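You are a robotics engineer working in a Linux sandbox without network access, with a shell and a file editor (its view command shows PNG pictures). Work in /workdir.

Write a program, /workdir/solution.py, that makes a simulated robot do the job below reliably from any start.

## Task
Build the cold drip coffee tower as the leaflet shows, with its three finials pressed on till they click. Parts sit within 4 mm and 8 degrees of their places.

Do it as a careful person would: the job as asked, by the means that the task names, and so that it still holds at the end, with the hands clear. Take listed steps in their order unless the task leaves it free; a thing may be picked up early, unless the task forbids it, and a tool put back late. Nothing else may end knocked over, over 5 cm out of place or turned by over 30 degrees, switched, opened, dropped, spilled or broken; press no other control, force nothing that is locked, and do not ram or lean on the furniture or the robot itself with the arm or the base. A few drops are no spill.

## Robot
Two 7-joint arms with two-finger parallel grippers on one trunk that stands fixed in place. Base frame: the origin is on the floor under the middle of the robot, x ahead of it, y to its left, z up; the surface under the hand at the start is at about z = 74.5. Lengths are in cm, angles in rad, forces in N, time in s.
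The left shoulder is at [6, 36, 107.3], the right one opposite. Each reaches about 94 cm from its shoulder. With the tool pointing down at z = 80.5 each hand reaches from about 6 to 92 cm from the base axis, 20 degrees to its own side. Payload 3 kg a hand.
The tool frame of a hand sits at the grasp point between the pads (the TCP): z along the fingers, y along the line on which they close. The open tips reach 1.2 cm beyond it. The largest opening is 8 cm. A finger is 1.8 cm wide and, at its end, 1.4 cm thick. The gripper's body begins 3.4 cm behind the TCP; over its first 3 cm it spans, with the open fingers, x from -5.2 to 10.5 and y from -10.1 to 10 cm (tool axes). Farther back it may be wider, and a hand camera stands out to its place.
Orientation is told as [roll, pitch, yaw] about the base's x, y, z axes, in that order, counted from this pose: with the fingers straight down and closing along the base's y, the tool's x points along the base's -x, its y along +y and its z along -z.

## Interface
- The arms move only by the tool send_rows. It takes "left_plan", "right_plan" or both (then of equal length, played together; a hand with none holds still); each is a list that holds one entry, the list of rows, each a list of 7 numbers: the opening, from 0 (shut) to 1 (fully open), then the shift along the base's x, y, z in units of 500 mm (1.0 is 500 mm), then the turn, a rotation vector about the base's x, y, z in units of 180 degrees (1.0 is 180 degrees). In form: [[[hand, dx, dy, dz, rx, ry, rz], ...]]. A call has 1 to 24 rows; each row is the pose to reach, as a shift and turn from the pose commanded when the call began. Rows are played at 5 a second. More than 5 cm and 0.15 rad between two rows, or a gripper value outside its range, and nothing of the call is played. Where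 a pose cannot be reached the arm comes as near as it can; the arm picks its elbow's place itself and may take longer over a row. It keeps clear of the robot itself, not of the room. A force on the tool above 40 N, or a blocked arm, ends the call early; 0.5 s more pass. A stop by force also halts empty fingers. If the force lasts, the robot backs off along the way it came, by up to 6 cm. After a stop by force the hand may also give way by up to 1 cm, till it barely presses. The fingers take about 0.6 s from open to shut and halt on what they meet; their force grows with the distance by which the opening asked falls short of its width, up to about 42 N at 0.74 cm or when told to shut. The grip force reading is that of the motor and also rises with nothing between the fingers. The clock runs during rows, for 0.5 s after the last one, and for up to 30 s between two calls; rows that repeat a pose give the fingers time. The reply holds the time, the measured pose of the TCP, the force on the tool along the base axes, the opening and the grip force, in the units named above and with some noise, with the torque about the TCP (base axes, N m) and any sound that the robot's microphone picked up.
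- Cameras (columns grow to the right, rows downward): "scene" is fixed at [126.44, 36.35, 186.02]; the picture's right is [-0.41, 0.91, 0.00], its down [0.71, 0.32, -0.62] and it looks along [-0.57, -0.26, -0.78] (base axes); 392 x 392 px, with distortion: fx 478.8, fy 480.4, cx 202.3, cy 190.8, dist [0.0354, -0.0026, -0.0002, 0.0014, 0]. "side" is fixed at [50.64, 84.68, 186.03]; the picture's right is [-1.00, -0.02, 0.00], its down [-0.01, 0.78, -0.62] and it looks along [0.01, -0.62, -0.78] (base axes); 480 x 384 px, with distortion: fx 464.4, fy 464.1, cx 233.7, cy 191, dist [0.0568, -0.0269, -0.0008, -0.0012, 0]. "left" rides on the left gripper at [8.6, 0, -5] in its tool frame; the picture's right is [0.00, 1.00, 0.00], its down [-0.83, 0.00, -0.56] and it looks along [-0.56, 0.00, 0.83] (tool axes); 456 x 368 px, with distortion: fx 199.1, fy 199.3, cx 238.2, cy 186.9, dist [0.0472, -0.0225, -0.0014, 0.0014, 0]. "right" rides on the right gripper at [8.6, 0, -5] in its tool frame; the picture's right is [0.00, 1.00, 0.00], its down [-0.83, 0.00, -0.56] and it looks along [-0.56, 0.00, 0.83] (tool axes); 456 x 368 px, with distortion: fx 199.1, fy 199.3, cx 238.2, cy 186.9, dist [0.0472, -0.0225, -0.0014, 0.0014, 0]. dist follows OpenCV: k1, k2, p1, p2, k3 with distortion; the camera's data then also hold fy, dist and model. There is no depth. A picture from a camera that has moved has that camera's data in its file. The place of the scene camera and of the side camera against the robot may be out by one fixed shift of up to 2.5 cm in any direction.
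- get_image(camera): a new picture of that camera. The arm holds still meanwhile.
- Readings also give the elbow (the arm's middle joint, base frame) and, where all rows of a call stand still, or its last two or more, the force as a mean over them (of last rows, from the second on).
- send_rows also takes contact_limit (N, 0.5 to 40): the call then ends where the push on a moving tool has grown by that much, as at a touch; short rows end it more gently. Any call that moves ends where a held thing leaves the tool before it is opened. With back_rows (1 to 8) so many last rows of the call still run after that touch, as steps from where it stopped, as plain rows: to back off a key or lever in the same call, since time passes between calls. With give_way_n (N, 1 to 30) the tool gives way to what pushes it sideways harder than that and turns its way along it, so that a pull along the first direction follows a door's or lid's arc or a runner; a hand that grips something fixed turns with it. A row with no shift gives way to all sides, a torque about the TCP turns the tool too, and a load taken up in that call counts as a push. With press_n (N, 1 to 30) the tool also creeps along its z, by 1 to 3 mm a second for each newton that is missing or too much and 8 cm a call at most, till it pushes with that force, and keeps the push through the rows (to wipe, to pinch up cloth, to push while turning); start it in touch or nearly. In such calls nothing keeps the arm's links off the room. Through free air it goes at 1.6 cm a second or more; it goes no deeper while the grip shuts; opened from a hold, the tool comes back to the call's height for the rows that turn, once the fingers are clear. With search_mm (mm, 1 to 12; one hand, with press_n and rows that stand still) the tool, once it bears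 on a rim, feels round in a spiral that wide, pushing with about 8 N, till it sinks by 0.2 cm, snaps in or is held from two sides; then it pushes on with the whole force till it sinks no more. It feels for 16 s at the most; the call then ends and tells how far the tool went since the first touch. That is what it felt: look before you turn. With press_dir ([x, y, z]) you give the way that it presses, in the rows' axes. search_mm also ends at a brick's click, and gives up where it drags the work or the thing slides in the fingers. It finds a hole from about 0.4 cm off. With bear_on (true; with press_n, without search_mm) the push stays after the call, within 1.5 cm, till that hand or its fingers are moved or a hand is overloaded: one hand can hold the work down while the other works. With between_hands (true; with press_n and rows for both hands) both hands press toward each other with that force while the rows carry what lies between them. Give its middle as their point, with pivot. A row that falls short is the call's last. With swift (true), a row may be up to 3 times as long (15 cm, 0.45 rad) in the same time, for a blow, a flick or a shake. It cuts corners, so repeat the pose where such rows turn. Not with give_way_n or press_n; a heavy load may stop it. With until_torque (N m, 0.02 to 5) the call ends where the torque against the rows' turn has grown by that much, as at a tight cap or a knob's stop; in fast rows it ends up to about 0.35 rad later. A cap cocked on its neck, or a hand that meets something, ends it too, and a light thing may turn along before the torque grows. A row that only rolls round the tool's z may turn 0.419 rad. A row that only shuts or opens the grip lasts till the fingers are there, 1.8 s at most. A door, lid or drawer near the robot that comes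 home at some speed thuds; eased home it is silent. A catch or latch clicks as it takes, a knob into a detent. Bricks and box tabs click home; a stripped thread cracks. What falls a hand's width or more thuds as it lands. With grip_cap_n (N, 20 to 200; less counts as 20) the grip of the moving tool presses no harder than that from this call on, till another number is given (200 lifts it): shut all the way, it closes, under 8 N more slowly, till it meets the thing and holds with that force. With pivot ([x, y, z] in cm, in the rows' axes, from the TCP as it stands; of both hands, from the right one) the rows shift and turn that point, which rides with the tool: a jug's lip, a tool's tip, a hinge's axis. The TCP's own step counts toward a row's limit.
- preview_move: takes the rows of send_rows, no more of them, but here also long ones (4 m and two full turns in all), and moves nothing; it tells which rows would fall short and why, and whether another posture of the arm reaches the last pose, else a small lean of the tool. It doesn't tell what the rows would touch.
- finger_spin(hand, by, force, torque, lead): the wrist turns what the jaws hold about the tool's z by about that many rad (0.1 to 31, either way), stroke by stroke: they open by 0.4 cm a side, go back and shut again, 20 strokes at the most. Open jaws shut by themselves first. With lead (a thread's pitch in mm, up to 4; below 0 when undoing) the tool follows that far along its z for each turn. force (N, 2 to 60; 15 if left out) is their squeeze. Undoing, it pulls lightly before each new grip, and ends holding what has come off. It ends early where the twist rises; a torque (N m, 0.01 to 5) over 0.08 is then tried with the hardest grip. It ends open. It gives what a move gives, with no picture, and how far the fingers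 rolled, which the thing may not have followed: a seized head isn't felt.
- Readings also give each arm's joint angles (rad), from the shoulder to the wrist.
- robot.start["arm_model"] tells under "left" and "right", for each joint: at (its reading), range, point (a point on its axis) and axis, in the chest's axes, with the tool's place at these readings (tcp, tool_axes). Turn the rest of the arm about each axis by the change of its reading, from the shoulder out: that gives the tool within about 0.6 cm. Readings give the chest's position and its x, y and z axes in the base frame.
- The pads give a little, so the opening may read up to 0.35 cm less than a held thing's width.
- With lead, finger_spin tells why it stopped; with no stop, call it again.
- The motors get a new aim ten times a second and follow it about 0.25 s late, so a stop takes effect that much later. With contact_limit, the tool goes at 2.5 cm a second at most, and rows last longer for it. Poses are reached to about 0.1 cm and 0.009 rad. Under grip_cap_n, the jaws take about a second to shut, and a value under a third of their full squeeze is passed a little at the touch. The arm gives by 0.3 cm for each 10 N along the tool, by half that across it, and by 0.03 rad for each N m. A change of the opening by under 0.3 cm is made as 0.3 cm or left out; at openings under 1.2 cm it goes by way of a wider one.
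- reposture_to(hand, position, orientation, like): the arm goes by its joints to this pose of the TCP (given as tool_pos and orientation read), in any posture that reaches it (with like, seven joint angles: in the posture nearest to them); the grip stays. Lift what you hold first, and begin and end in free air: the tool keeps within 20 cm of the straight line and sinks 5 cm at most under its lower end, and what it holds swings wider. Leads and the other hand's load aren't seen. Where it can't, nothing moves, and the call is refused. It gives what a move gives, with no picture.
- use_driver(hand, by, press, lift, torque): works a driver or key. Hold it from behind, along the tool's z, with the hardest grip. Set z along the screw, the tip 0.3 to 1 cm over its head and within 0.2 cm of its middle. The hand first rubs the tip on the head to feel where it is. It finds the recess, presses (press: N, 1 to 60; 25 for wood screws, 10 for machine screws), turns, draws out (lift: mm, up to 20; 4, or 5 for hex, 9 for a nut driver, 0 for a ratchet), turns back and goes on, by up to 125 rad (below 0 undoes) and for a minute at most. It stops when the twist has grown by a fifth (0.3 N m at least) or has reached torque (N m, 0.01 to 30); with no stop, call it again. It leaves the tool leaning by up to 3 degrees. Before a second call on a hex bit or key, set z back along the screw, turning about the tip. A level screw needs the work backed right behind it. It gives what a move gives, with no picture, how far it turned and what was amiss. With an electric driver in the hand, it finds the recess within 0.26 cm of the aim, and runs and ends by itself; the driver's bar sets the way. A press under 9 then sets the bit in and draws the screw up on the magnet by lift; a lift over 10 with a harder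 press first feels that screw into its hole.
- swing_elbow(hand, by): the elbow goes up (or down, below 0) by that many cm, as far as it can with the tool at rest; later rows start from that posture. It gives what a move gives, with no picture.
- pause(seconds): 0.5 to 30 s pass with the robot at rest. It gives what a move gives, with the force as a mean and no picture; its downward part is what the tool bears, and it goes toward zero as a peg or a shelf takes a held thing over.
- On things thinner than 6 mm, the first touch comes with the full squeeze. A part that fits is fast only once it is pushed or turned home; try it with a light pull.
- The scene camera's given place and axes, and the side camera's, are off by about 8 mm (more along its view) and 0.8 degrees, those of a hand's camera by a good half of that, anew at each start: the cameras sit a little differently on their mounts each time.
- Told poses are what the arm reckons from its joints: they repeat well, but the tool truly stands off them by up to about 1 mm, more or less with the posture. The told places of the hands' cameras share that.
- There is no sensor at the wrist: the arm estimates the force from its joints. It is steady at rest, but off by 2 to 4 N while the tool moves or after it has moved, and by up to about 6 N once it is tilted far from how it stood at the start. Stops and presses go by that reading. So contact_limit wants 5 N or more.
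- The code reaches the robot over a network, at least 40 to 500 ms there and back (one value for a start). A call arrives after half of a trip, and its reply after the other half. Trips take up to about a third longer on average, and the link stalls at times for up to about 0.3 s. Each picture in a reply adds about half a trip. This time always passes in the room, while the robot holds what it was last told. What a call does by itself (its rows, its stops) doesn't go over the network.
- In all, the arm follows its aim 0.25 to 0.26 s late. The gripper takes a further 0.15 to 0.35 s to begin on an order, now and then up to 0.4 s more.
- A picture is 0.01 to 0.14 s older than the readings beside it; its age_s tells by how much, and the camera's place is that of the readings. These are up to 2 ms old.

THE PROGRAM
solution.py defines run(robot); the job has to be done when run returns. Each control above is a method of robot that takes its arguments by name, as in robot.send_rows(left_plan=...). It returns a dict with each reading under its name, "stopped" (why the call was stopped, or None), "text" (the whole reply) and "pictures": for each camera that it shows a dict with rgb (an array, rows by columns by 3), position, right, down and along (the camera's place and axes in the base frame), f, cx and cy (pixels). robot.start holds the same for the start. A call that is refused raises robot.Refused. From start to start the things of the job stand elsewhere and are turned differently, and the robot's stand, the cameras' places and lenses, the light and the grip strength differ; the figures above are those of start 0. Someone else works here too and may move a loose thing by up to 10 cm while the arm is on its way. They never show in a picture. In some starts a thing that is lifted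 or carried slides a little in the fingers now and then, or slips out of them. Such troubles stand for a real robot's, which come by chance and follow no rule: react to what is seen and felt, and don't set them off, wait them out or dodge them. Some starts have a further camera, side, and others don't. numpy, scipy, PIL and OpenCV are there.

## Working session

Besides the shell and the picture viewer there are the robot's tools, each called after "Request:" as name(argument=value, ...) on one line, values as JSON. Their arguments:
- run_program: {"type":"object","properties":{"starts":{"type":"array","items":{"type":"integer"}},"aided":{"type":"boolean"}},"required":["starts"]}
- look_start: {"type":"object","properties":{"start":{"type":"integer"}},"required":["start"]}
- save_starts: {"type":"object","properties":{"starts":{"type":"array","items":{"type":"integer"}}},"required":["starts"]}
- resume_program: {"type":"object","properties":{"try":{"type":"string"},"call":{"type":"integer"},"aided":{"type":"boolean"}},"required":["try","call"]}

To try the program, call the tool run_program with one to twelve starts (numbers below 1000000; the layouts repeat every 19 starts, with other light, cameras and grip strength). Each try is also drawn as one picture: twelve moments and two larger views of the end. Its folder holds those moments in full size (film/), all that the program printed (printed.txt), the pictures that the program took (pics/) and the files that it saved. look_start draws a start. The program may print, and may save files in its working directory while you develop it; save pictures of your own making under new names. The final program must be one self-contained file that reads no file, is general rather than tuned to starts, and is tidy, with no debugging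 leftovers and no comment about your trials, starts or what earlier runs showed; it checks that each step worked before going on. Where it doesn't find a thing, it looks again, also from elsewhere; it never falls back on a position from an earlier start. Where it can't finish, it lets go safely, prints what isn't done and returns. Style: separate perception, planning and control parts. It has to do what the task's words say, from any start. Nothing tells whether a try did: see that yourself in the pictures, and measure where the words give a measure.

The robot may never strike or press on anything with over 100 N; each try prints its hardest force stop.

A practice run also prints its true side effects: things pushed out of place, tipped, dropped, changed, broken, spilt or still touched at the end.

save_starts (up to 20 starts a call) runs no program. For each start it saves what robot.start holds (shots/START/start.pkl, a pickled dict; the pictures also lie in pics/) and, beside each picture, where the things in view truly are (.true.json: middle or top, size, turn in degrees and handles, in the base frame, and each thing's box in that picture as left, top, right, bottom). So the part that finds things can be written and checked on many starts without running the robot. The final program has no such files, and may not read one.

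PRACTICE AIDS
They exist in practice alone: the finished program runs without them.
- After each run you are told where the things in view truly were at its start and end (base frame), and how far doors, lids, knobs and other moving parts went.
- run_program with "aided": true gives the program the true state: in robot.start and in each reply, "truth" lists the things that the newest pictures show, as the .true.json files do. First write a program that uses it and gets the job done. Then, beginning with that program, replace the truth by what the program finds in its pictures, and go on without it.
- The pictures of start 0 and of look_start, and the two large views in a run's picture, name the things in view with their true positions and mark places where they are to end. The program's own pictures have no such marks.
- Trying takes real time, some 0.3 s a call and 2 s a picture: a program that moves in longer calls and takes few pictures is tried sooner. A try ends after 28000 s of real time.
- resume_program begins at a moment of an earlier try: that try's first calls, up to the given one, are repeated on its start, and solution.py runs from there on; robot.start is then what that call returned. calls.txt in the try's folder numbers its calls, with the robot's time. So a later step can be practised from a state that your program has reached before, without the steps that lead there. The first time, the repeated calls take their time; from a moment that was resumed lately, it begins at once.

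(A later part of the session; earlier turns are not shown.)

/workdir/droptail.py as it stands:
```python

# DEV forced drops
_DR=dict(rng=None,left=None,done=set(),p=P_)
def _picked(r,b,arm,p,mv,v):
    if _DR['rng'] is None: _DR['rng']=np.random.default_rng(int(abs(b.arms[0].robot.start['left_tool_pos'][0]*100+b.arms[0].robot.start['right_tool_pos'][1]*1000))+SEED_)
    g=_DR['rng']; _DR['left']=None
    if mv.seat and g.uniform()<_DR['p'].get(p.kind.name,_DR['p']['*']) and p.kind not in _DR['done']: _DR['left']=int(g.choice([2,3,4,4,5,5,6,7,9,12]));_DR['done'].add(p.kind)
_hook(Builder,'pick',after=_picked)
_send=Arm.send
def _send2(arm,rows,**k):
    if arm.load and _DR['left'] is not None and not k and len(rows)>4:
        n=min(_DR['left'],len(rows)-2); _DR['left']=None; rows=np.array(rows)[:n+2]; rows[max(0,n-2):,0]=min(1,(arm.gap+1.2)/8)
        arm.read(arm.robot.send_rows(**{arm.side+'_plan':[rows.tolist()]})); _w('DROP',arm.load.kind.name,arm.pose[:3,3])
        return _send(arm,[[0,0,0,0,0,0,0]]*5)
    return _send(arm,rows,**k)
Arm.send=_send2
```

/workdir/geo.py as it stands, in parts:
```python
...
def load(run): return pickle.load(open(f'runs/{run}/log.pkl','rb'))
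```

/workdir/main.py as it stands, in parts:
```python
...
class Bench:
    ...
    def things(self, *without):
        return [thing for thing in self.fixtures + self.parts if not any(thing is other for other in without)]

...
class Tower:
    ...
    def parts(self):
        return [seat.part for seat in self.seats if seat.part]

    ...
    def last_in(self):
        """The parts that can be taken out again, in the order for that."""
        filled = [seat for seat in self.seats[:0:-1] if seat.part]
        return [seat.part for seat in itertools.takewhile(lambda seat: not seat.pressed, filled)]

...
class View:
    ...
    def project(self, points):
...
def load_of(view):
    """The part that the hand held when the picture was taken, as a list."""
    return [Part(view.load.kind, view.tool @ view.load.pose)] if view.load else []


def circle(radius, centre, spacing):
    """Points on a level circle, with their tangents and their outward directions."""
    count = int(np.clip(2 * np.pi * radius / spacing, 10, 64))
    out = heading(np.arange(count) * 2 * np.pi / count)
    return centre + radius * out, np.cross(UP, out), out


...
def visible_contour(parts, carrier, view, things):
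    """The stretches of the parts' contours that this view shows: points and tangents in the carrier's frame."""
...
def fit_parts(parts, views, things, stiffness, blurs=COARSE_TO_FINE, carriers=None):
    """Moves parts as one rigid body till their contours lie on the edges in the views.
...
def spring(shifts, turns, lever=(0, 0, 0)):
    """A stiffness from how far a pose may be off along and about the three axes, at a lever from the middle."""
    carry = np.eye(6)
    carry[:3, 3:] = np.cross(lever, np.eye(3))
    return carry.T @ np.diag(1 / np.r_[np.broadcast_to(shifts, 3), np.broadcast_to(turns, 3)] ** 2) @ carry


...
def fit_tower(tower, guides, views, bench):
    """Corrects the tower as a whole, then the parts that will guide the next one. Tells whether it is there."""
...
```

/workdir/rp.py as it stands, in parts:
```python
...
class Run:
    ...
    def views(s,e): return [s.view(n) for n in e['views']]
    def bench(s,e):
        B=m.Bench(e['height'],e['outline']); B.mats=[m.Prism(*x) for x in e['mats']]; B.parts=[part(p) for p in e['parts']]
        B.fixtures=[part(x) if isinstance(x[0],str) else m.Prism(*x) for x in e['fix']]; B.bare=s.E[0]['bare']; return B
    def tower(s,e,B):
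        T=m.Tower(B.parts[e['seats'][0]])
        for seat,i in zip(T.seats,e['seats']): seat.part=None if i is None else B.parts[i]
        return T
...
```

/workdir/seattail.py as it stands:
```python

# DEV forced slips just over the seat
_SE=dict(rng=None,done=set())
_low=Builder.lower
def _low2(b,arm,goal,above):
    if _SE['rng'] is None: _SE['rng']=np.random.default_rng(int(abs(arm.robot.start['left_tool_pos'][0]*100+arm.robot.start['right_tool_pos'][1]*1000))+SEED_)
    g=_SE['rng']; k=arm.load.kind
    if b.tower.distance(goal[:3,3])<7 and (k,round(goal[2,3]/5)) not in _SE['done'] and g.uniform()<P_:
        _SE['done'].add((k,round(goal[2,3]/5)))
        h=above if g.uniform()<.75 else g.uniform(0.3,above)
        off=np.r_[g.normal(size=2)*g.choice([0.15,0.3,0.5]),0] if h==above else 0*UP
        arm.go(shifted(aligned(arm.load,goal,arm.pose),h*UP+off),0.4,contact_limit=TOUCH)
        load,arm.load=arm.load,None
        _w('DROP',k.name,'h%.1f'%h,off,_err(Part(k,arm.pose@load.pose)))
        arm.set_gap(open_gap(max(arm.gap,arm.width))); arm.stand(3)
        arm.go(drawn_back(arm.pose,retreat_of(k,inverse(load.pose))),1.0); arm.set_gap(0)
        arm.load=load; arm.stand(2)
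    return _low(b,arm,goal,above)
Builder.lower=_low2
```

```bash
cd /workdir && cat rp.py | head -80; ls -t t9*.py u*.py | head; cat devtail.py | head -150
```

```text
from dev import *
import glob,functools
class Run:
    def __init__(s,d):
        s.d='runs/'+d; s.L=pickle.load(open(s.d+'/log.pkl','rb')); s.V=[l for l in s.L if l['ev']=='view']; s.E=[l for l in s.L if l['ev'] not in('view','play')]
        s.F=sorted([f for f in glob.glob(s.d+'/pics/*.png') if not os.path.basename(f).startswith('000')],key=lambda f:int(os.path.basename(f).split('_')[0]))
        assert len(s.F)>=len(s.V),(len(s.F),len(s.V))
    def view(s,n):
        l=s.V[n]; v=m.View(dict(l['pic'],rgb=np.ascontiguousarray(cv2.imread(s.F[n])[...,::-1])),l['mount'],l['gap'],part(l['load'])); v.n=n; v.truth=l['truth']; v.side=l['side']; return v
    def views(s,e): return [s.view(n) for n in e['views']]
    def bench(s,e):
        B=m.Bench(e['height'],e['outline']); B.mats=[m.Prism(*x) for x in e['mats']]; B.parts=[part(p) for p in e['parts']]
        B.fixtures=[part(x) if isinstance(x[0],str) else m.Prism(*x) for x in e['fix']]; B.bare=s.E[0]['bare']; return B
    def tower(s,e,B):
        T=m.Tower(B.parts[e['seats'][0]])
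        for seat,i in zip(T.seats,e['seats']): seat.part=None if i is None else B.parts[i]
        return T
    def events(s,ev,kind=None):
        return [e for e in s.E if e['ev']==ev and (kind is None or (e['load'] if ev=='load' else e['parts'][e['part']])[0]==kind)]
def part(p): return p and m.Part(getattr(m,p[0]),p[1].copy(),p[2])
t96.py
t95.py
t94.py
t92.py
t93.py
t91.py
t90.py
unused.py
u6.py
u5.py


# DEV ----------------------------------------------------------------------------------
import time as _t, pickle as _p, traceback as _tb, builtins as _b
np.set_printoptions(precision=2, suppress=True, linewidth=200)
_N={'drip tower base':BASE,'drip carafe':CARAFE,'short tower post':SHORT_POST,'long tower post':LONG_POST,'tower deck':DECK,'grounds glass':GROUNDS_GLASS,'filter stone':STONE,'water flask':FLASK,'flask lid':LID,'finial':FINIAL}
_KN={v:k for k,v in list(globals().items()) if isinstance(v,Kind)}
_S=dict(truth=[],n=0,t=0,log=[],calls=0,f=None,b=None)
def _w(*a):
    print(f"{_S['t']:.0f}s c{_S['calls']} p{_S['n']}",*a,file=_S['f'],flush=True)
def _pk(p): return p and (_KN[p.kind],p.pose.copy(),p.score)
def _err(p):
    T=[t for t in _S['truth'] if _N.get(t['name']) is p.kind]
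    if not T: return f'{p.centre} t{np.degrees(np.arccos(np.clip(p.axis[2],-1,1))):.0f} s{p.score:.2f} notruth'
    t=min(T,key=lambda t:np.linalg.norm(p.centre-t['centre']))
    s=f"{p.centre} err{p.centre-t['centre']} t{np.degrees(np.arccos(np.clip(p.axis[2],-1,1))):.1f}/{t['tilt']} s{p.score:.2f}"
    if p.kind.keyed: s+=f" dyaw{(np.degrees(np.arctan2(p.pose[1,0],p.pose[0,0]))-t['yaw']-90+60)%120-60:.1f}"
    return s
class _R:
    def __init__(s,r): s.r=r; s.start=r.start; s.Refused=r.Refused
    def __getattr__(s,k):
        def f(**kw):
            try: o=getattr(s.r,k)(**kw)
            except s.Refused as e: _w('REFUSED',k,e); raise
            _S['calls']+=1; _S['t']=o.get('time_s',_S['t'])
            if k=='get_image':
                t=o.get('truth') or []; _S['truth']=t['things'] if isinstance(t,dict) else t
                _S['pic']={a:b for a,b in o['pictures'][kw['camera']].items() if a!='rgb'}
            ex=[x for x in o['text'].split('\n') if x and not x.startswith(('left_','right_','chest','time_s','left joints','right joints','stopped','every row','stops so far'))] if k!='get_image' else []
            if o['stopped'] or ex:
                side='left' if 'left_plan' in kw else 'right'
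                _w('   ',k,(o['stopped'] or '')[:90],str(ex)[:230],o.get(side+'_tool_pos'),o.get(side+'_force'),o.get(side+'_finger_gap'))
            if k=='reposture_to': _w('REPOSTURE',kw['hand'])
            return o
        return f
def _hook(c,name,after=None,before=None):
    o=getattr(c,name) if isinstance(c,type) else c[name]
    def f(*a,**k):
        if before: before(*a,**k)
        r=o(*a,**k)
        if after: after(r,*a,**k)
        return r
    if isinstance(c,type): setattr(c,name,f)
    else: c[name]=f
def _look(v,arm):
    v.n=_S['n']; _S['n']+=1
    _S['log'].append(dict(ev='view',n=v.n,side=arm.side,pic=_S['pic'],mount=arm.mount,gap=arm.gap,load=_pk(arm.load),truth=_S['truth'],joints=arm.joints,call=_S['calls']))
def _ev(ev,views=(),**k):
    B=_S['b']; bench=B.bench
    _S['log'].append(dict(ev=ev,views=[v.n for v in views],parts=[_pk(p) for p in bench.parts],fix=[_pk(p) if isinstance(p,Part) else (p.pose,p.section,p.half_width) for p in bench.fixtures],
        mats=[(p.pose,p.section,p.half_width) for p in bench.mats],outline=bench.outline,height=bench.height,bare=bench.bare if ev=='survey' else None,
        seats=[bench.parts.index(s.part) if s.part in bench.parts else None for s in B.tower.seats] if B.tower else None,**k))
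def _held(arm): return Part(arm.load.kind,arm.pose@arm.load.pose,arm.load.score)
_hook(Arm,'look',_look)
_hook(Builder,'__init__',lambda r,b,robot:_S.update(b=b))
_hook(Builder,'survey',lambda r,b:(_ev('survey'),_w('survey',b.bench.height,[(p.kind.name[:5],round(p.score,2)) for p in b.bench.parts+b.bench.fixtures if isinstance(p,Part)])))
_hook(globals(),'find_again',before=lambda p,v,bench:_ev('inspect',v,part=bench.parts.index(p)),after=lambda r,p,v,bench:_w('inspect',p.kind.name,len(v),_err(r) if r else 'NONE','moved %.1f'%np.linalg.norm(r.centre-p.centre) if r else ''))
_hook(Builder,'confirm',before=lambda b,p,v:_ev('confirm',v,part=b.bench.parts.index(p)),after=lambda r,b,p,v:_w('  confirm',_err(p)))
_hook(Builder,'pick',before=lambda b,arm,p,mv,v:_w('PICK',p.kind.name,arm.side,'c%.1f'%mv.cost,'ball' if mv.as_ball else 'seat' if mv.seat else 'rest','lean %.0f'%np.degrees(angle_between(mv.take[:3,2],-UP)),'slant %.0f'%np.degrees(angle_between(mv.take[:3,2],-p.axis))),after=lambda r,b,arm,*a:_w('  gap',arm.gap,'q',arm.joints))
_hook(Builder,'recover',before=lambda b:_p.dump(_S['log'],open('log.pkl','wb')))
_hook(globals(),'fit_tower',before=lambda t,g,v,b:_ev('tower',v,guides=[t.seats.index(s) for s in g]),after=lambda r,t,g,v,b:_w('  tower',r,'%.2f'%_S['tshare'],[_err(s.part) for s in g][:1]))
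_hook(globals(),'fit_parts',after=lambda r,p,*a,**k:p[0].kind is BASE and _S.update(tshare=r[1]))
_hook(globals(),'find_tower',before=lambda t,v,b:_ev('findtower',v),after=lambda r,t,v,b:_w('FINDTOWER',r,_err(t.foot.part)))
_hook(globals(),'find_parts',before=lambda w,v,bench,known,lo,hi,*a,**k:_S['b'].bench is bench and _ev('find',v,wanted={_KN[a]:b for a,b in w.items()},lo=lo,hi=hi))
def _play(r,arm,path,**k):
    if len(path)>3 and not r:
        q=arm.chain.follow(path[None],_S['q0'])[0][0,-1]; d=np.abs(q-arm.joints).max()
        _S['log'].append(dict(ev='play',side=arm.side,q0=_S['q0'],q1=arm.joints,path=path.astype('f4')))
_hook(Arm,'play',before=lambda arm,path,**k:_S.update(q0=arm.joints),after=_play)
def _elb(r,arm):
    if np.abs(arm.joints-_S['qe']).max()>1e-9: _w('  elbow',_S['qe'],arm.joints,arm.pose[:3,3]-_S['pe'])
_hook(Arm,'raise_elbow',before=lambda arm:_S.update(qe=arm.joints,pe=arm.pose[:3,3]),after=_elb)
_hook(globals(),"fit_load",before=lambda l,v,th,d:_ev("load",v,load=_pk(l),down=d),after=lambda r,l,v,th,d:_w('  load',r.pose[:3,3]-l.pose[:3,3],np.degrees(rotvec(r.pose[:3,:3]@l.pose[:3,:3].T)),'s%.2f'%r.score))
_hook(Builder,'sink',before=lambda b,arm,t:arm.load and _w('  over',_err(_held(arm)),'lean %.0f'%np.degrees(angle_between(arm.pose[:3,2],-UP))),after=lambda r,b,arm,t:_w('  left %.2f'%r))
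_hook(globals(),'is_gone',after=lambda r,p,v,b:r and (_ev('gone',v,part=b.parts.index(p)),_w('GONE',p.kind.name,_err(p))))
_hook(Builder,'check_seat',before=lambda b,arm,p,s:_ev('seat',part=b.bench.parts.index(p),seat=b.tower.seats.index(s),first=_S['n']),after=lambda r,b,arm,p,s:_w('SEATED',p.kind.name,_err(p),'cpu %.0f'%_t.process_time()))
_hook(Builder,'drag',before=lambda b,i,s,e:_w('DRAG',i,s[:3,3],(e-s)[:3,3]),after=lambda r,b,i,s,e:_w('  dragged',b.arms[i].pose[:3,3]))
_hook(Builder,'ease',after=lambda r,b,arm:_w('EASE',r,arm.pose[:3,3],arm.joints))
_hook(Builder,'put_back',after=lambda r,b,arm:_w('PUTBACK',r))
_hook(Builder,'blocker_of',after=lambda r,b,p:_w('BLOCKER',p.kind.name,r and r.kind.name))
_hook(Builder,'put_by',after=lambda r,b,arm,g:_w('PUTBY',r.kind.name,r.centre,r.axis))
_hook(Builder,'search_near',after=lambda r,b,p:_w('search_near',p.kind.name,[_err(q) for q in b.known(p.kind)]))
_hook(Builder,'search_table',after=lambda r,b:(_ev('search'),_w('search_table',{k.name:len(b.known(k)) for k in CONTENTS if len(b.known(k))<CONTENTS[k]})))
_hook(Builder,'travel',after=lambda r,b,arm,end,then=None:r or _w('NOWAY',arm.side,arm.pose[:3,3],end[:3,3],end[:3,2],arm.joints))
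_hook(Builder,'retrace',after=lambda r,b,arm:_w('RETRACE',r))
_hook(Mishap,'__init__',lambda r,s,msg:_w('MISHAP',msg))
_run=run
def run(robot):
    _S['f']=open('dev.txt','w')
    try: _run(_R(robot))
    except Exception: _w(_tb.format_exc()); print(_tb.format_exc()[-600:])
    _w('END cpu %.0f'%_t.process_time()); _p.dump(_S['log'],open('log.pkl','wb'))

_hook(globals(),'is_amiss',after=lambda r,p,v,b:r and _w('AMISS',_err(p)))
_hook(globals(),'find_in_seat',before=lambda s,g,v,b:_ev('inseat',v,seat=_S['b'].tower.seats.index(s)),after=lambda r,s,g,v,b:_w('INSEAT',s.kind.name,len(v),_err(r) if r else 'NONE'))
```

```bash
cd /workdir && nproc && cat t96.py | head -40; cat dev.py | head -40; cat src/d_fit.py
```

```text
2
import pickle,glob,numpy as np,re,collections
import main as m
for f in sorted(glob.glob('runs/0[2-4]*/log.pkl')):
    if f[5:8]<'024': continue
    L=pickle.load(open(f,'rb')); V=[l for l in L if l['ev']=='view']
    T=[l for l in open(f[:-7]+'dev.txt') if '  tower ' in l]; E=[l for l in L if l['ev']=='tower']
    for e,t in zip(E,T):
        v=V[e['views'][-1]]
        if not v['load']: continue
        p=v['pic']; told=m.make_pose(p['position'],np.array([p['right'],p['down'],p['along']]).T); tool=told@m.inverse(m.CAMERA_IN_TOOL)
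        if tool[2,0]<-0.45 or 'False' in t or len(e['views'])<3: print(f[5:-8],v['load'][0],len(e['views']),'xz %.2f'%tool[2,0],t.split('tower')[1][:11])
import main as m,pickle,numpy as np,os,cv2
from lay import truth
np.set_printoptions(precision=2,suppress=True,linewidth=170)
STARTS=(1,2,3,5,6,8,9,10,14,15,16,18)
def survey(n,tags=('survey',)):
    L=pickle.load(open(f'/workdir/runs/009_start{n}/log.pkl','rb')); out={}
    f=f'/workdir/cache/m{n}.pkl'; os.makedirs('/workdir/cache',exist_ok=True)
    if not os.path.exists(f):
        pickle.dump({s:m.calibrate([m.View(l['pic']) for l in L if l['side']==s and l['tag']=='survey'],74.5) for s in('left','right')},open(f,'wb'))
    M=pickle.load(open(f,'rb'))
    return {s:[m.View(l['pic'],M[s][0]) for l in L if l['side']==s and l['tag'] in tags] for s in M}
KINDS={'drip tower base':m.BASE,'drip carafe':m.CARAFE,'short tower post':m.SHORT_POST,'long tower post':m.LONG_POST,'tower deck':m.DECK,'grounds glass':m.GROUNDS_GLASS,'filter stone':m.STONE,'water flask':m.FLASK,'flask lid':m.LID,'finial':m.FINIAL}
def tpart(t):
    k=KINDS[t['name']];y=np.radians(t['yaw']);tl=np.radians(t['tilt'])
    R=m.turn(m.UP*y)@m.turn(m.EX*tl)@m.turn(m.UP*np.pi/2)
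    return m.Part(k,m.make_pose(np.array(t['centre'])-R@k.middle,R))
def tparts(T): return [tpart(t) for t in (T['things'] if isinstance(T,dict) else T) if t['name'] in KINDS]
def crop(view,parts,things=(),size=220,focus=None,pad=1.25):
    p=focus or parts[0]; c=view.project(p.centre[None])[0]; r=max(14,p.reach*pad*view.focal[0]/((p.centre-view.eye)@view.pose[:3,2]))
    s=size/(2*r); A=np.array([[s,0,size/2-s*c[0]],[0,s,size/2-s*c[1]]])
    im=cv2.warpAffine(np.ascontiguousarray(view.rgb[...,::-1]),A,(size,size),flags=cv2.INTER_CUBIC)
    for q in parts:
        pts,_=m.visible_contour([q],np.eye(4),view,[t for t in things if t is not q])
        for u in view.project(pts) if len(pts) else []:
            u=A@[*u,1]; cv2.circle(im,(int(u[0]*16),int(u[1]*16)),10,(255,0,255) if q is p else (255,255,0),-1,cv2.LINE_AA,4)
    return im
def facing(V,p,n):
    o=[v for v in V if v.shows(v.project(p.centre[None]))[0]]
    return sorted(o,key=lambda v:np.linalg.norm(v.eye-p.centre))[:n]
from sheet import sheet

PAL=np.array([[60,90,130],[120,200,200],[160,0,160],[255,0,0],[0,128,255],[0,255,255],[255,255,0],[255,255,255]],'f')
def paint(c): return np.clip(c.astype('f')@PAL/(255 if c.dtype==np.uint8 else 1),0,255).astype('u1')
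def report(B,P):
    s=''
    for k in list(m.CONTENTS)+[m.HOLDER]:
        F=[p for p in B.parts+B.fixtures if getattr(p,'kind',0) is k];s+=k.name[:2]+k.name[-1]+':'
        for p in F:
            d=min([np.linalg.norm(p.centre-q.centre) for q in P if q.kind is k]+[99]);tl=np.degrees(np.arccos(p.axis[2]))
            s+=f'{p.score*100:.0f}'+(f'/{d:.1f}' if .25<d<3 or (d>3 and k not in(m.FINIAL,m.HOLDER)) else '')+(f'/t{tl:.0f}' if tl>5 else '')+' '
# ---- Fitting a part to the edges in pictures -----------------------------------------

# How far off an edge may be in the stages of a fit, in pixels.
WIDE, COARSE_TO_FINE, FINE = (7.0, 5.0, 3.0), (3.0, 2.0, 1.2, 0.8, 0.6), (1.2, 0.8, 0.6)
SIGHT_STEPS = np.r_[0.15, 0.3, 0.5, 0.75, np.arange(1.0, 8, 0.5), np.arange(8.0, 30, 0.8)].astype(np.float32)


def hidden(points, eye, things):
    """Which of the points lie behind one of the things, seen from the eye."""
    lengths = np.linalg.norm(eye - points, axis=1)
    towards = (eye - points) / lengths[:, None]
    covered = np.zeros(len(points), bool)
    for thing in things:
        along = np.clip(((thing.centre - points) * towards).sum(1), 0, lengths)
        near = ~covered & (np.linalg.norm(points + along[:, None] * towards - thing.centre, axis=1) < thing.reach)
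        if near.any():
            first, last = along[near].min() - thing.reach, along[near].max() + thing.reach
            steps = np.minimum(SIGHT_STEPS[(SIGHT_STEPS > first) & (SIGHT_STEPS < last)], lengths[near, None] - 2)
            probes = (points[near, None] + steps[..., None] * towards[near, None]).astype(np.float32)
            covered[near] = (thing.distance(probes) < -0.06).any(1)
    return covered


def load_of(view):
    """The part that the hand held when the picture was taken, as a list."""
    return [Part(view.load.kind, view.tool @ view.load.pose)] if view.load else []


def circle(radius, centre, spacing):
    """Points on a level circle, with their tangents and their outward directions."""
    count = int(np.clip(2 * np.pi * radius / spacing, 10, 64))
    out = heading(np.arange(count) * 2 * np.pi / count)
    return centre + radius * out, np.cross(UP, out), out


def contour(kind, eye, spacing):
    """Where the part has edges when seen from the eye, in its own frame: points and tangents."""
    points, tangents = [], []
    for solid in kind.solids:
        rel = eye - solid.offset
        off_axis, bearing = max(np.hypot(*rel[:2]), 1e-6), np.arctan2(rel[1], rel[0])
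        for k, (radius, height) in enumerate(solid.corners):
            normal, before = solid.normals[k], solid.normals[k - 1]
            bend = before[0] * normal[1] - before[1] * normal[0]
            if radius > 0 and (bend > 0.1 or solid.colours[k] != solid.colours[k - 1]):
                at, along, out = circle(radius, solid.offset + height * UP, spacing)
                facing = [((n[0] * out + n[1] * UP) * (eye - at)).sum(1) > 0 for n in (normal, before)]
                crisp = bend > 0.65 or solid.colours[k] != solid.colours[k - 1]
                shows = facing[0] | facing[1] if crisp else facing[0] ^ facing[1]
                points.append(at[shows])
                tangents.append(along[shows])
            length = np.linalg.norm(solid.sides[k])
            if solid.real[k] and normal[0] > 0.3 and length > 0.3:
                count = max(1, round(length / spacing))
                radii, heights = (solid.corners[k] + np.outer(np.arange(count) + 0.5, solid.sides[k]) / count).T
                cosine = (radii - normal[1] * (rel[2] - heights) / normal[0]) / off_axis
                exists = np.abs(cosine) < 0.95
                for sign in (-1, 1):
                    out = heading(bearing + sign * np.arccos(cosine[exists]))
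                    points.append(solid.offset + radii[exists, None] * out + heights[exists, None] * UP)
                    tangents.append((solid.sides[k, 0] * out + solid.sides[k, 1] * UP) / length)
    for radius, height, x, y in kind.rings:
        at, along, _ = circle(radius, np.array([x, y, height]), spacing / 2)
        points.append(at)
        tangents.append(along)
    return np.concatenate(points), np.concatenate(tangents)


def visible_contour(parts, carrier, view, things):
    """The stretches of the parts' contours that this view shows: points and tangents in the carrier's frame."""
    points, tangents, placed = [], [], [Part(part.kind, carrier @ part.pose) for part in parts]
    for part, there in zip(parts, placed):
        spacing = max(0.2, 4.5 * np.linalg.norm(view.eye - there.centre) / view.focal[0])
        at, along = contour(part.kind, to_local(there.pose, view.eye), spacing)
        points.append(to_world(part.pose, at))
        tangents.append(along @ part.pose[:3, :3].T)
    points, tangents = np.concatenate(points), np.concatenate(tangents)
    world = to_world(carrier, points)
    shows = view.shows(view.project(world))
    shows[shows] = ~hidden(world[shows], view.eye, placed + things)
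    return points[shows], tangents[shows]


def edge_image(view):
    """The picture in channels in which a step's size tells how plain an edge is."""
    if view.edges is None:
        red, green, blue = np.moveaxis(np.sqrt(view.rgb.astype(np.float32) + 8), -1, 0)
        view.edges = np.dstack([(red + green + blue) / 3, 1.5 * (red - green), green - blue])
    return view.edges


def find_edges(view, points, tangents, span):
    """Searches across the contour. Gives its normals in the picture and the three best edges for each point."""
    pixels = view.project(points)
    along = unit(view.project(points + 0.01 * tangents) - pixels)
    across = along[:, ::-1] * [1, -1]
    offsets = np.arange(-span - 1.25, span + 1.3, 0.5)
    lines = pixels[:, None] + offsets[:, None] * across[:, None]
    strips = lines[:, :, None] + np.array([[-1.0], [0], [1]]) * along[:, None, None]
    values = sample(edge_image(view), strips, cv2.INTER_CUBIC).mean(2)
    step = np.linalg.norm(values[:, 3:] - values[:, :-3], axis=-1)
    before, middle, after = step[:, :-2], step[:, 1:-1], step[:, 2:]
    peaks = np.where((middle > before) & (middle >= after), middle, 0)
    where = offsets[1:-4] + 0.75 + 0.25 * (before - after) / np.minimum(before - 2 * middle + after, -1e-6)
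    best = np.argsort(-peaks, axis=1)[:, :3]
    strength = np.take_along_axis(peaks, best, 1) ** 2
    return across, np.take_along_axis(where, best, 1) * (strength > 0), strength / (strength + 0.6 ** 2)


def pixel_slopes(view, points, across):
    """How far a point's image moves along the normal for each cm that it moves along x, y, z."""
    moved = view.project(points[:, None] + 0.01 * np.eye(3)) - view.project(points)[:, None]
    return (moved * across[:, None]).sum(-1) / 0.01


def fit_parts(parts, views, things, stiffness, blurs=COARSE_TO_FINE, carriers=None):
    """Moves parts as one rigid body till their contours lie on the edges in the views.

    The stiffness ties them to where they are: 6 x 6, for a shift of the first one's middle and
    a turn about that. With carriers, one pose for each view, their poses are relative to these.
    Gives the motion and the share of the contours that lies on edges.
    """
    screens = [things + ([] if carriers else load_of(view)) for view in views]
    carriers, pivot, motion = carriers or [np.eye(4)] * len(views), parts[0].centre, np.eye(4)
    for stage, blur in enumerate(blurs):
        if stage in (0, 2):
            contours = [visible_contour(parts, c @ motion, view, s) for view, c, s in zip(views, carriers, screens)]
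        centre, found = to_world(motion, pivot[None])[0], []
        for view, carrier, (points, tangents) in zip(views, carriers, contours):
            if len(points):
                placed = carrier @ motion
                world = to_world(placed, points)
                across, offsets, strengths = find_edges(view, world, tangents @ placed[:3, :3].T, np.ceil(2.5 * blur))
                slopes = pixel_slopes(view, world, across) @ carrier[:3, :3]
                found.append((np.c_[slopes, np.cross(to_world(motion, points) - centre, slopes)], offsets, strengths))
        if not found:
            return np.eye(4), 0.0
        rows, offsets, strengths = map(np.concatenate, zip(*found))
        drift, change = np.r_[centre - pivot, rotvec(motion[:3, :3])], np.zeros(6)
        for _ in range(4):
            likeness = strengths * np.exp(-0.5 * ((offsets - (rows @ change)[:, None]) / blur) ** 2)
            weights = likeness / (likeness.sum(1, keepdims=True) + 0.15) / max(blur, 0.8) ** 2
            change = np.linalg.solve((rows.T * weights.sum(1)) @ rows + stiffness,
                                     rows.T @ (weights * offsets).sum(1) - stiffness @ drift)
        axes = turn(change[3:]) @ motion[:3, :3]
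        motion = make_pose(centre + change[:3] - axes @ pivot, axes)
    return motion, float(likeness.max(1).mean())


def spring(shifts, turns, lever=(0, 0, 0)):
    """A stiffness from how far a pose may be off along and about the three axes, at a lever from the middle."""
    carry = np.eye(6)
    carry[:3, 3:] = np.cross(lever, np.eye(3))
    return carry.T @ np.diag(1 / np.r_[np.broadcast_to(shifts, 3), np.broadcast_to(turns, 3)] ** 2) @ carry
```

```bash
cd /workdir && python mk.py >/dev/null; cat > t97.py <<'E'
import sys
from rp import *
out=[]
for d in sys.argv[1:]:
    R=Run(d); last=None
    for e in R.E:
        if e['ev']!='tower' or not e['guides']: continue
        if len(e['views'])>3: continue
        B=R.bench(e); T=R.tower(e,B); V=R.views(e)
        if not V[-1].load: continue
        sup=[T.seats[i] for i in e['guides']]
        if not m.fit_tower(T,sup,V,B): continue
        newest=T.last_in()[:len(sup)]
        s=''
        for p in [g.part for g in sup if g.part in newest]:
            th=B.things(p)
            shown=[len(m.visible_contour([p],np.eye(4),v,th+m.load_of(v))[0]) for v in V]
            sh=m.fit_parts([p],V,th,m.spring(0.04,1e-4),m.FINE)[1]
            each=[m.fit_parts([p],[v],th,m.spring(0.04,1e-4),m.FINE)[1] for v in V]
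            print(d,e['views'][0],V[-1].load.kind.name,'|',p.kind.name,sum(shown),'%.2f'%sh,shown,np.round(each,2),flush=True)
E
(python t97.py $(ls runs | grep -E '^04[45]' | head -11) > o1.txt 2>&1 &  python t97.py $(ls runs | grep -E '^04[45]' | tail -11) > o2.txt 2>&1; wait); cat o1.txt o2.txt | wc -l; cat o1.txt o2.txt | awk -F'|' '{split($2,a," "); for(i=1;i<=length(a);i++) if (a[i] ~ /^0\.[0-9][0-9]$/){print a[i], $0; break}}' | sort -n | head -30
```

```text
203
0.21 045_start140 135 deck | long post 150 0.21 [71, 78, 1] [0.22 0.22 0.01]
0.34 045_start136 165 deck | long post 142 0.34 [67, 73, 2] [0.04 0.62 0.02]
0.40 045_start140 69 deck | short post 151 0.40 [68, 83, 0] [0.45 0.37 0.  ]
0.45 045_start136 178 deck | long post 137 0.45 [56, 76, 5] [0.48 0.43 0.03]
0.46 045_start136 103 deck | short post 151 0.46 [67, 84, 0] [0.47 0.52 0.  ]
0.48 045_start131 152 deck | long post 175 0.48 [96, 77, 2] [0.5  0.46 0.12]
0.48 045_start140 69 deck | short post 164 0.48 [99, 65, 0] [0.52 0.47 0.  ]
0.49 045_start140 69 deck | short post 263 0.49 [71, 88, 104] [0.44 0.46 0.62]
0.50 045_start131 152 deck | long post 275 0.50 [86, 90, 99] [0.61 0.59 0.44]
0.50 045_start133 75 deck | short post 155 0.50 [69, 86, 0] [0.58 0.49 0.  ]
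0.50 045_start136 178 deck | long post 164 0.50 [86, 75, 3] [0.58 0.47 0.01]
0.50 045_start140 80 grounds glass | deck 314 0.50 [143, 124, 47] [0.55 0.51 0.58]
0.51 044_start97 152 deck | long post 277 0.51 [93, 74, 110] [0.57 0.72 0.54]
0.51 044_start99 134 deck | long post 157 0.51 [75, 81, 1] [0.57 0.47 0.03]
0.52 044_start92 69 deck | short post 280 0.52 [91, 86, 103] [0.57 0.55 0.61]
0.52 045_start136 165 deck | long post 153 0.52 [65, 87, 1] [0.06 0.88 0.13]
0.53 044_start99 134 deck | long post 176 0.53 [92, 83, 1] [0.53 0.56 0.03]
0.53 045_start131 112 filter stone | grounds glass 414 0.53 [166, 124, 124] [0.51 0.73 0.54]
0.53 045_start131 152 deck | long post 149 0.53 [73, 76, 0] [0.62 0.49 0.  ]
0.53 045_start133 75 deck | short post 267 0.53 [77, 89, 101] [0.64 0.52 0.49]
0.53 045_start134 132 deck | long post 295 0.53 [88, 92, 115] [0.56 0.68 0.49]
0.53 045_start136 103 deck | short post 305 0.53 [90, 91, 124] [0.57 0.67 0.53]
0.53 045_start140 158 deck | long post 181 0.53 [5, 89, 87] [0.87 0.61 0.61]
0.54 045_start136 178 deck | long post 298 0.54 [104, 86, 108] [0.59 0.63 0.54]
0.55 044_start128 144 deck | long post 280 0.55 [88, 87, 105] [0.5  0.66 0.59]
0.55 045_start133 200 lid | flask 579 0.55 [218, 218, 143] [0.66 0.56 0.53]
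0.55 045_start133 75 deck | short post 164 0.55 [99, 65, 0] [0.71 0.34 0.  ]
0.55 045_start136 103 deck | short post 187 0.55 [98, 87, 2] [0.53 0.61 0.03]
0.56 044_start97 152 deck | long post 168 0.56 [89, 77, 2] [0.59 0.54 0.05]
0.56 044_start97 152 deck | long post 191 0.56 [91, 100, 0] [0.57 0.58 0.  ]
```

```bash
cd /workdir && cat > t98.py <<'E'
from rp import *
R=Run('045_start136')
e=[e for e in R.E if e['ev']=='tower' and e['views'][0]==165][0]
B=R.bench(e); T=R.tower(e,B); V=R.views(e)
ims=[]
for v in V:
    print(v.n,R.V[v.n]['pic'].get('age_s'),v.eye,v.tool[:3,3])
    im=cv2.resize(np.ascontiguousarray(v.rgb[...,::-1]),None,fx=1.5,fy=1.5,interpolation=cv2.INTER_CUBIC)
    for q in T.parts():
        pts,_=m.visible_contour([q],np.eye(4),v,B.things(q)+m.load_of(v))
        for u in v.project(pts) if len(pts) else []:
            u=(u+.5)*1.5-.5; cv2.circle(im,(int(u[0]*16),int(u[1]*16)),10,(255,0,255),-1,cv2.LINE_AA,4)
    ims.append(im)
cv2.imwrite('v/a.png',np.hstack(ims))
E
python t98.py
```

```text
165 0.032 [ 55.45  13.87 133.24] [ 63.35  10.22 127.98]
166 0.025 [ 59.04  -3.67 114.7 ] [ 66.91  -7.37 109.43]
167 0.044 [ 60.99   5.5  110.22] [ 68.89   1.88 104.94]
```

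View /workdir/v/a.png

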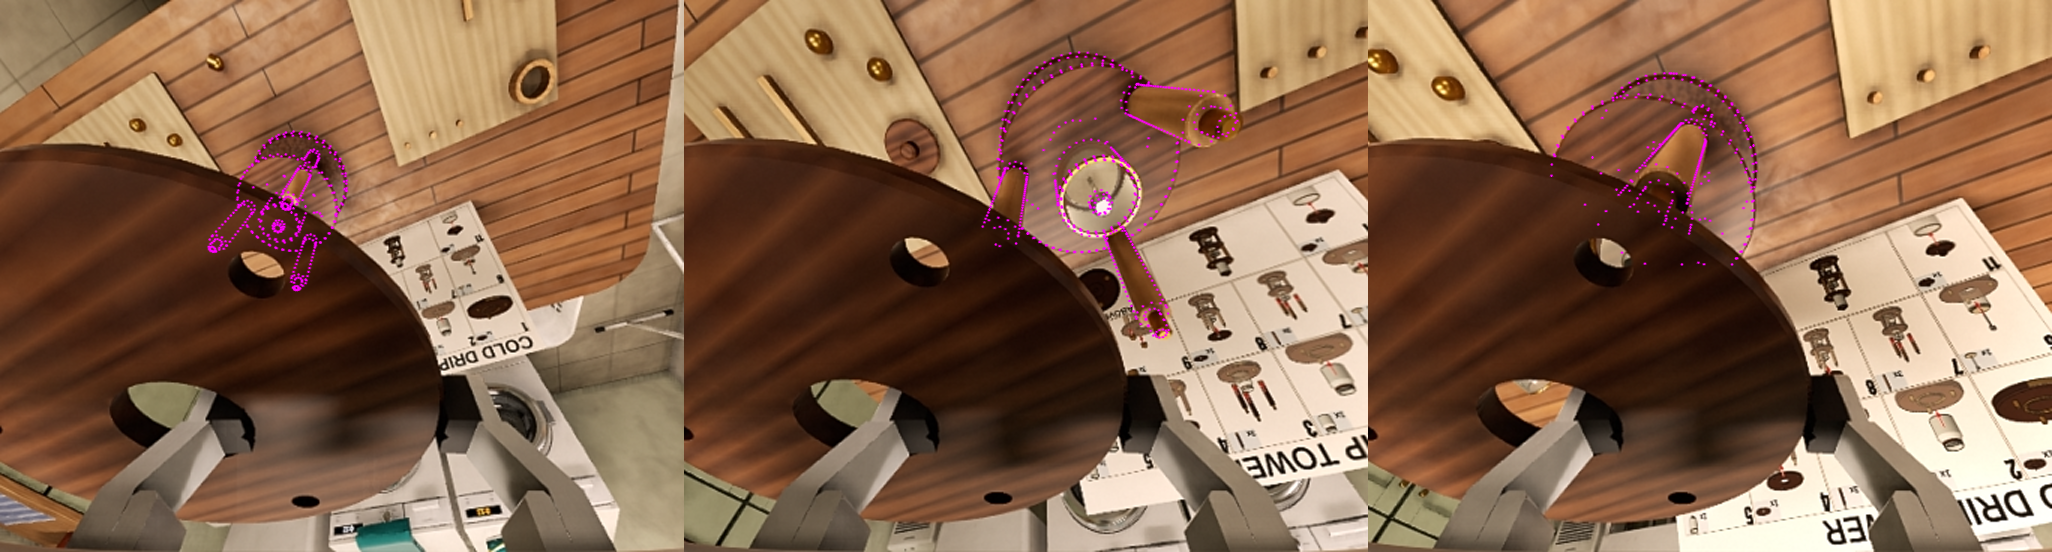

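```bash
cd /workdir && grep -n "SIGHT_STEPS\|hidden(" src/*.py && cat src/j_plan.py
```

```text
src/d_fit.py:5:SIGHT_STEPS = np.r_[0.15, 0.3, 0.5, 0.75, np.arange(1.0, 8, 0.5), np.arange(8.0, 30, 0.8)].astype(np.float32)
src/d_fit.py:8:def hidden(points, eye, things):
src/d_fit.py:18:            steps = np.minimum(SIGHT_STEPS[(SIGHT_STEPS > first) & (SIGHT_STEPS < last)], lengths[near, None] - 2)
src/d_fit.py:80:    shows[shows] = ~hidden(world[shows], view.eye, placed + things)
src/f_find.py:172:        shown = np.flatnonzero(~hidden(points, eye, [Part(kind, np.eye(4))]))
src/f_find.py:269:        shows[shows] = ~hidden(points[shows], view.eye, [part, *things, *load_of(view)])
src/f_find.py:366:    views = [view for view in views if hidden(around, view.eye, things + load_of(view)).sum() < 2][:5]
src/g_track.py:70:        shows[shows] = ~hidden(points[shows], view.eye, bench.things() + load_of(view))
src/i_clear.py:167:        shown = (np.abs(across) < 1.05) & (down > -0.86) & (down < 0.27) & ~hidden(targets, eyes[k], screens)
# ---- Grips and moves -----------------------------------------------------------------

LIFT = 4.0  # how far a part is raised straight up from where it was
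DRAG = 2.5  # how far the fingertips draw a part at a time; one that rolls goes half as far
DECK_SPAN = 5.8  # from the hole in a deck's middle to its rim


def open_gap(width):
    """The opening with which the hand comes to a part and leaves it."""
    return min(8.0, width + 1.6)


def lift_of(kind):
    """A finial may lie under a deck's rim, so it is raised just a little and then drawn out."""
    return 0.8 if kind is FINIAL else LIFT


@dataclass
class Grips:
    """Ways to hold a part."""
    poses: np.ndarray  # of the tool, in the part's frame
    widths: np.ndarray
    costs: np.ndarray
    sure: np.ndarray  # whether the part can be set into the tower with it


def deck_grips():
    """A deck is taken by its hole and its rim, best from straight above and midway between two pin holes."""
    for bearing, height, side, pitch in itertools.product(range(0, 120, 15), (0.65, 1.35), (-90, 90), (0, -25, 25)):
        axes = tool_axes(*np.radians([bearing + side, pitch]))
        sure = bearing == 60 and not pitch
        yield make_pose(4.85 * heading(np.radians(bearing)) + height * UP, axes), DECK_SPAN, 1.4 * (height - 0.65), sure


def bite_of(kind, grip, width):
    """How far the fingertips reach past the first place where the pads touch the part."""
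    depths = np.arange(0, 1.8, 0.05)
    pads = lattice(np.linspace(-0.7, 0.7, 5), [width / 2], 1.2 - depths)[:, 0]
    gaps = kind.distance(to_world(grip, pads)).min(0)
    return depths[gaps < gaps.min() + 0.04].max()


def round_grips(kind):
    """The jaws close across the axis, and the fingers slant against it as far as the hand fits."""
    slants = [*range(-165, 181, 15), *[-52, -22, 22, 52] * (kind is FINIAL)]
    for rank, (height, width) in enumerate(kind.grips + kind.makeshifts):
        hand = np.concatenate([HAND_BODY, finger_spheres(width + 0.3), finger_spheres(open_gap(width))])
        for slant, back in itertools.product(slants, (0, 0.22, 0.45, 0.7)):
            axes = tool_axes(0, np.radians(slant))
            grip = make_pose(height * UP - back * axes[:, 2], axes)
            skin = to_local(grip, kind.skin)
            on_palm = (np.abs(skin[:, 0]) < 2.2) & (skin[:, 2] < -3.15)
            fits = (kind.distance(to_world(grip, hand[:, :3])) - hand[:, 3]).min() > -0.12 and not on_palm.any()
            lack = max(0.8 - bite_of(kind, grip, width), 0)
            if fits and lack < 0.3:
                yield grip, width, 0.3 * rank + 0.8 * back + 0.3 * (slant != 0) + 6 * lack, rank < len(kind.grips)


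@functools.lru_cache(maxsize=None)
def grips_of(kind, makeshifts):
    rows = deck_grips() if kind is DECK else round_grips(kind)
    return Grips(*map(np.array, zip(*[row for row in rows if makeshifts or row[-1]])))


def spins_of(kind, pose):
    """The poses in which a part takes up the same space as in this one."""
    if kind.keyed:
        return pose @ spun(np.arange(3) * 2 * np.pi / 3)
    level = np.arctan2(pose[2, 1], pose[2, 0]) if abs(pose[2, 2]) < 0.999 else -np.arctan2(pose[1, 0], pose[0, 0])
    return pose @ spun(level + np.arange(24) * np.pi / 12)


def rate_grips(kind, grips, widths, pose, things, table_z, chains, slack):
    """The tool's pose for each grip and spin of a part, and its cost for each arm.

    The hand's model is generous; at a price it may reach into things by the slack.
    """
    tools = spins_of(kind, pose) @ grips[:, None]
    flat = tools.reshape(-1, 4, 4)
    hands = np.repeat([hand_spheres(open_gap(width)) for width in widths], tools.shape[1], 0)
    lean = angle_between(flat[:, :3, 2], -UP)
    chosen = np.flatnonzero(lean < 1.65)
    chosen = chosen[hand_gaps(flat[chosen], hands[chosen], [], table_z)[:, 0] > -slack]
    gaps = FAR
    for shift in (0 * UP, lift_of(kind) * UP, -LIFT * flat[:, :3, 2]):
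        gaps = np.minimum(gaps, hand_gaps(shifted(flat, shift)[chosen], hands[chosen], things, table_z))
        chosen, gaps = chosen[gaps.min(1) > -slack], gaps[gaps.min(1) > -slack]
    cramp = 1.5 * np.exp(-gaps / 0.4) + 0.5 * np.exp(-gaps) + 30 * np.maximum(-gaps, 0)
    plain = 0.8 * lean[chosen] + 0.6 * lean[chosen] ** 2 + cramp.sum(1)
    costs = np.full((len(chains), len(flat)), np.inf)
    for row, chain in zip(costs, chains):
        row[chosen] = plain + posture_costs(chain, flat[chosen], things, table_z)
    return tools, costs.reshape(len(chains), *tools.shape[:2])


def retreat_of(kind, grip):
    """How far the hand has to draw back from a grip till the fingertips are well clear of the part."""
    return 3.2 - min(to_local(grip, kind.skin)[:, 2].min(), 0)


def drawn_back(tool, distance):
    return shifted(tool, -distance * tool[:3, 2])


@dataclass
class Move:
    """One pick and place."""
    cost: float = np.inf
    arm: int = 0
    take: np.ndarray = None  # the tool's pose at the pick
    width: float = 0.0  # of the part between the pads
    goal: np.ndarray = None  # the part's pose at the end
    seat: Seat = None  # None where the part is only put by
    as_ball: bool = False  # a finial taken like an upright one, however it lies


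def cheapest(*moves):
    return min(moves, key=lambda move: move.cost)


def upright(part):
    return Part(part.kind, pose_from(part.kind, part.centre, UP))


class Planner:
    """Finds the moves that bring a part into the tower, among the things that stand round it."""

    FAIR_COST = 9.0

    def __init__(self, part, seats, tower, bench, chains, arm_costs, failed, later=None):
        """Moves like the failed ones cost more. Later is what will stand there when the part goes in."""
        self.part, self.tower, self.bench, self.chains = part, tower, bench, chains
        self.arm_costs, self.failed = np.asarray(arm_costs), failed
        self.things = bench.obstacles(part)
        self.later = later or self.things
        self.sure, self.all = grips_of(part.kind, False), grips_of(part.kind, True)
        self.puts = {seat: self.rate_puts(tower.goal(seat)) for seat in seats}

    def rate(self, grips, pose, things, slack=0.3):
        kind, table_z = self.part.kind, self.bench.height
        return rate_grips(kind, grips.poses, grips.widths, pose, things, table_z, self.chains, slack)

    def rate_takes(self, grips, pose):
        tools, costs = self.rate(grips, pose, self.things)
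        costs += grips.costs[:, None] + self.arm_costs[:, None, None]
        for move in self.failed:
            unlike = 3 - (tools[..., :3, :3] * move.take[:3, :3]).sum((-1, -2))
            costs[move.arm] += 0.7 + 2 * np.exp(-unlike / 0.4)
        return tools, costs

    def rate_puts(self, goal):
        """The cost of each grip at a seat, which the camera sees badly from below."""
        tools, costs = self.rate(self.sure, goal, self.later)
        return (costs + 2 * np.maximum(-tools[..., 2, 0] - 0.3, 0)).min(2)

    def takes(self):
        """The tool's poses and their costs for all grips at the part."""
        return self.rate_takes(self.all, self.part.pose)

    def within_reach(self):
        return np.isfinite(self.takes[1]).any()

    @staticmethod
    def move_to(goal, grips, takes, puts, seat=None):
        """The cheapest way to a goal, given what each grip costs at the part and there."""
        tools, totals = takes[0], takes[1] + puts[..., None]
        arm, grip, spin = np.unravel_index(np.argmin(totals), totals.shape)
        return Move(totals[arm, grip, spin], arm, tools[grip, spin], grips.widths[grip], goal, seat)

    def direct(self):
        takes = self.rate_takes(self.sure, self.part.pose)
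        return cheapest(Move(), *[self.move_to(self.tower.goal(seat), self.sure, takes, puts, seat)
                                  for seat, puts in self.puts.items()])

    def onward_cost(self, pose):
        """What it will cost to bring the part into the tower from a pose."""
        takes = self.rate(self.sure, pose, self.later)[1].min(2) + self.sure.costs
        return min([(takes + puts).min() for puts in self.puts.values()], default=0)

    def free_spots(self, count, chain):
        """Bare places within easy reach of an arm, with room for the hand, not far from the part."""
        bare = self.bench.bare[self.tower.distance(self.bench.bare) > 20]
        room = np.full(len(bare), 14.0)
        for thing in self.bench.stands + self.bench.things(self.part):
            room = np.minimum(room, np.min([thing.distance(bare + UP * height) + spare
                                            for height, spare in ((1, 4), (6, 0), (12, 0))], 0))
        stretch = np.abs(np.linalg.norm((bare - chain.shoulder)[:, :2], axis=1) - 47)
        values = room - 0.25 * np.maximum(stretch - 10, 0) - 0.07 * np.linalg.norm(bare - self.part.centre, axis=1)
        values[room < self.part.reach + 5] = -np.inf
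        for _ in range(count):
            if len(bare) and np.isfinite(values.max()):
                spot = bare[np.argmax(values)]
                values[np.linalg.norm(bare - spot, axis=1) < 14] = -np.inf
                yield spot

    def rest_poses(self, spot):
        """How the part may be let go at a spot: the pose, the pose it will settle in, and a cost."""
        kind = self.part.kind
        for tilts in np.radians(kind.rests):
            for level in heading(np.arange(8 if tilts[0] else 1) * np.pi / 4):
                axes = np.outer(np.sin(tilts), level) + np.outer(np.cos(tilts), UP)
                poses = pose_from(kind, spot + kind.rest_height(axes)[:, None] * UP, axes)
                yield *poses, (tilts[1] > 0) + (tilts[0] != tilts[1]) * (1 + abs(tilts[0] - tilts[1]))

    def refuges(self, chain, source):
        """Poses in which a held part may be let go: at rest on a free spot, where it came from, or as it is turned.
        Each comes also a little higher, for fingers that stand out below the part."""
        kind, axis, spots = self.part.kind, self.part.axis, list(self.free_spots(4, chain))
        at_rest = [pose for spot in spots for pose, _, _ in self.rest_poses(spot)]
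        as_turned = [pose_from(kind, spot + kind.rest_height(axis) * UP, axis) for spot in spots]
        for poses in (at_rest, [source], as_turned):
            yield from (shifted(pose, rise * UP) for rise in (0, 0.6, 1.2) for pose in poses)

    def by_way_of_a_rest(self):
        """The move to a place from which the part goes in more easily; the cost includes going on from there."""
        best, (tools, costs) = Move(), self.takes
        usable = np.isfinite(costs).any((0, 2))
        grips, takes = Grips(*[values[usable] for values in vars(self.all).values()]), (tools[usable], costs[:, usable])
        for spot in self.free_spots(4 * usable.any(), self.chains[np.argmin(costs.min((1, 2)))]):
            for pose, settled, cost in self.rest_poses(spot):
                move = self.move_to(pose, grips, takes, self.rate(grips, pose, self.things)[1].min(2))
                if move.cost + cost < best.cost:
                    move.cost += cost + min(self.onward_cost(settled), 30)
                    best = cheapest(best, move)
                if best.cost < 1.3 * self.FAIR_COST:
                    return best
            if best.cost < 2 * self.FAIR_COST:
                break
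        return best

    def as_ball(self, rise):
        """A finial is round enough to be brought into the open by any grip, best along or across its axis."""
        shifts = np.r_[[0 * UP], 0.4 * heading(np.arange(12) * np.pi / 6)]
        room = gaps_to(self.part.centre + shifts[:, None], [0], self.things, self.bench.height)[:, 1:].min(1)
        ball = shifted(upright(self.part).pose, shifts[np.argmax(np.minimum(room, 1.5))] + rise * UP)
        tools, costs = self.rate_takes(self.sure, ball)
        askew = np.sin(2 * angle_between(tools[..., :3, 1], self.part.axis)) ** 2
        shallow = (tools[..., :3, 3] - self.part.centre)[..., 2] > 0.85
        takes = tools, costs + 2 * askew + 3 * shallow + self.FAIR_COST + 2
        moves = [self.move_to(goal, self.sure, takes, self.rate(self.sure, goal, self.things)[1].min(2))
                 for goal in map(make_pose, self.free_spots(3, self.chains[np.argmin(costs.min((1, 2)))]))]
        return replace(cheapest(Move(), *moves), as_ball=True)

    def aside(self):
        """The best move that only puts the part by."""
        move = self.by_way_of_a_rest()
        cramped = self.part.kind is FINIAL and self.takes[1].min() > 4
        return cheapest(move, self.as_ball(0), self.as_ball(0.25)) if cramped else move

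    def best(self):
        move = self.direct()
        return move if move.cost < self.FAIR_COST else cheapest(move, self.aside())

    def way_into_the_open(self):
        """The way along the table in which the part gains most room for a grip, or None."""
        ways = np.r_[[0 * UP], heading(np.arange(12) * np.pi / 6)]
        gaps = gaps_to(self.part.skin(200) + 0.6 * DRAG * ways[:, None], [0], self.things, self.bench.height)
        ways = ways[(gaps > np.minimum(gaps[0], 0) - 0.1).all(1)]
        costs = [self.rate(self.all, shifted(self.part.pose, 0.6 * DRAG * way), self.things, 1.2)[1].min()
                 for way in ways]
        return ways[np.argmin(costs)] if min(costs) < costs[0] - 2 else None

    def stroke(self):
        """How shut fingertips on top of a low part can draw it into the open: the arm, and the tool's poses at
        the start and at the end. None if they can't."""
        skin = self.part.skin(400)
        tops = skin[skin[:, 2] > skin[:, 2].max() - 0.1]
        way = self.way_into_the_open() if tops[0, 2] < self.bench.height + 6 else None
        if way is None:
            return None
        tops = tops[::1 + len(tops) // 12]
        yaws = turn(np.outer(np.arange(12) * np.pi / 6, UP))
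        starts = make_pose(tops[:, None] + 1.2 * UP - 0.5 * way, yaws @ TOOL_DOWN).reshape(-1, 4, 4)
        ends = shifted(starts, DRAG * way)
        gaps = np.min([hand_gaps(tools, hand_spheres(0), self.things, self.bench.height) for tools in (starts, ends)],
                      (0, 2))
        off_middle = np.linalg.norm((starts[:, :3, 3] - self.part.centre)[:, :2], axis=1)
        costs = [posture_costs(chain, starts, self.things, self.bench.height) for chain in self.chains]
        costs = np.where(gaps > 0.2, costs + 0.5 * off_middle - 2 * np.abs(starts[:, :3, 1] @ way) - gaps, np.inf)
        arm, best = np.unravel_index(np.argmin(costs), costs.shape)
        return (arm, starts[best], ends[best]) if np.isfinite(costs.min()) else None


def placements(arm, goal, bench):
    """The tool poses that bring the part in an arm's hand to a goal, the best first."""
    tools, costs = rate_grips(arm.load.kind, inverse(arm.load.pose)[None], [arm.gap], goal, bench.obstacles(),
                              bench.height, [arm.chain], 0.5)
    tools, costs = tools[0], costs[0, 0] + 0.1 * np.abs(twist_between(arm.pose, tools[0]))
    return [tools[k] for k in np.argsort(costs) if np.isfinite(costs[k])]


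def aligned(load, goal, tool):
    """The tool pose nearest to the given one that puts the held part at the goal."""
    axes = swing((tool @ load.pose)[:3, 2], goal[:3, 2]) @ (tool @ load.pose)[:3, :3]
    if load.kind.keyed:
        axes = max(spins_of(load.kind, goal)[:, :3, :3], key=lambda other: np.trace(other.T @ axes))
    return make_pose(goal[:3, 3], axes) @ inverse(load.pose)
```

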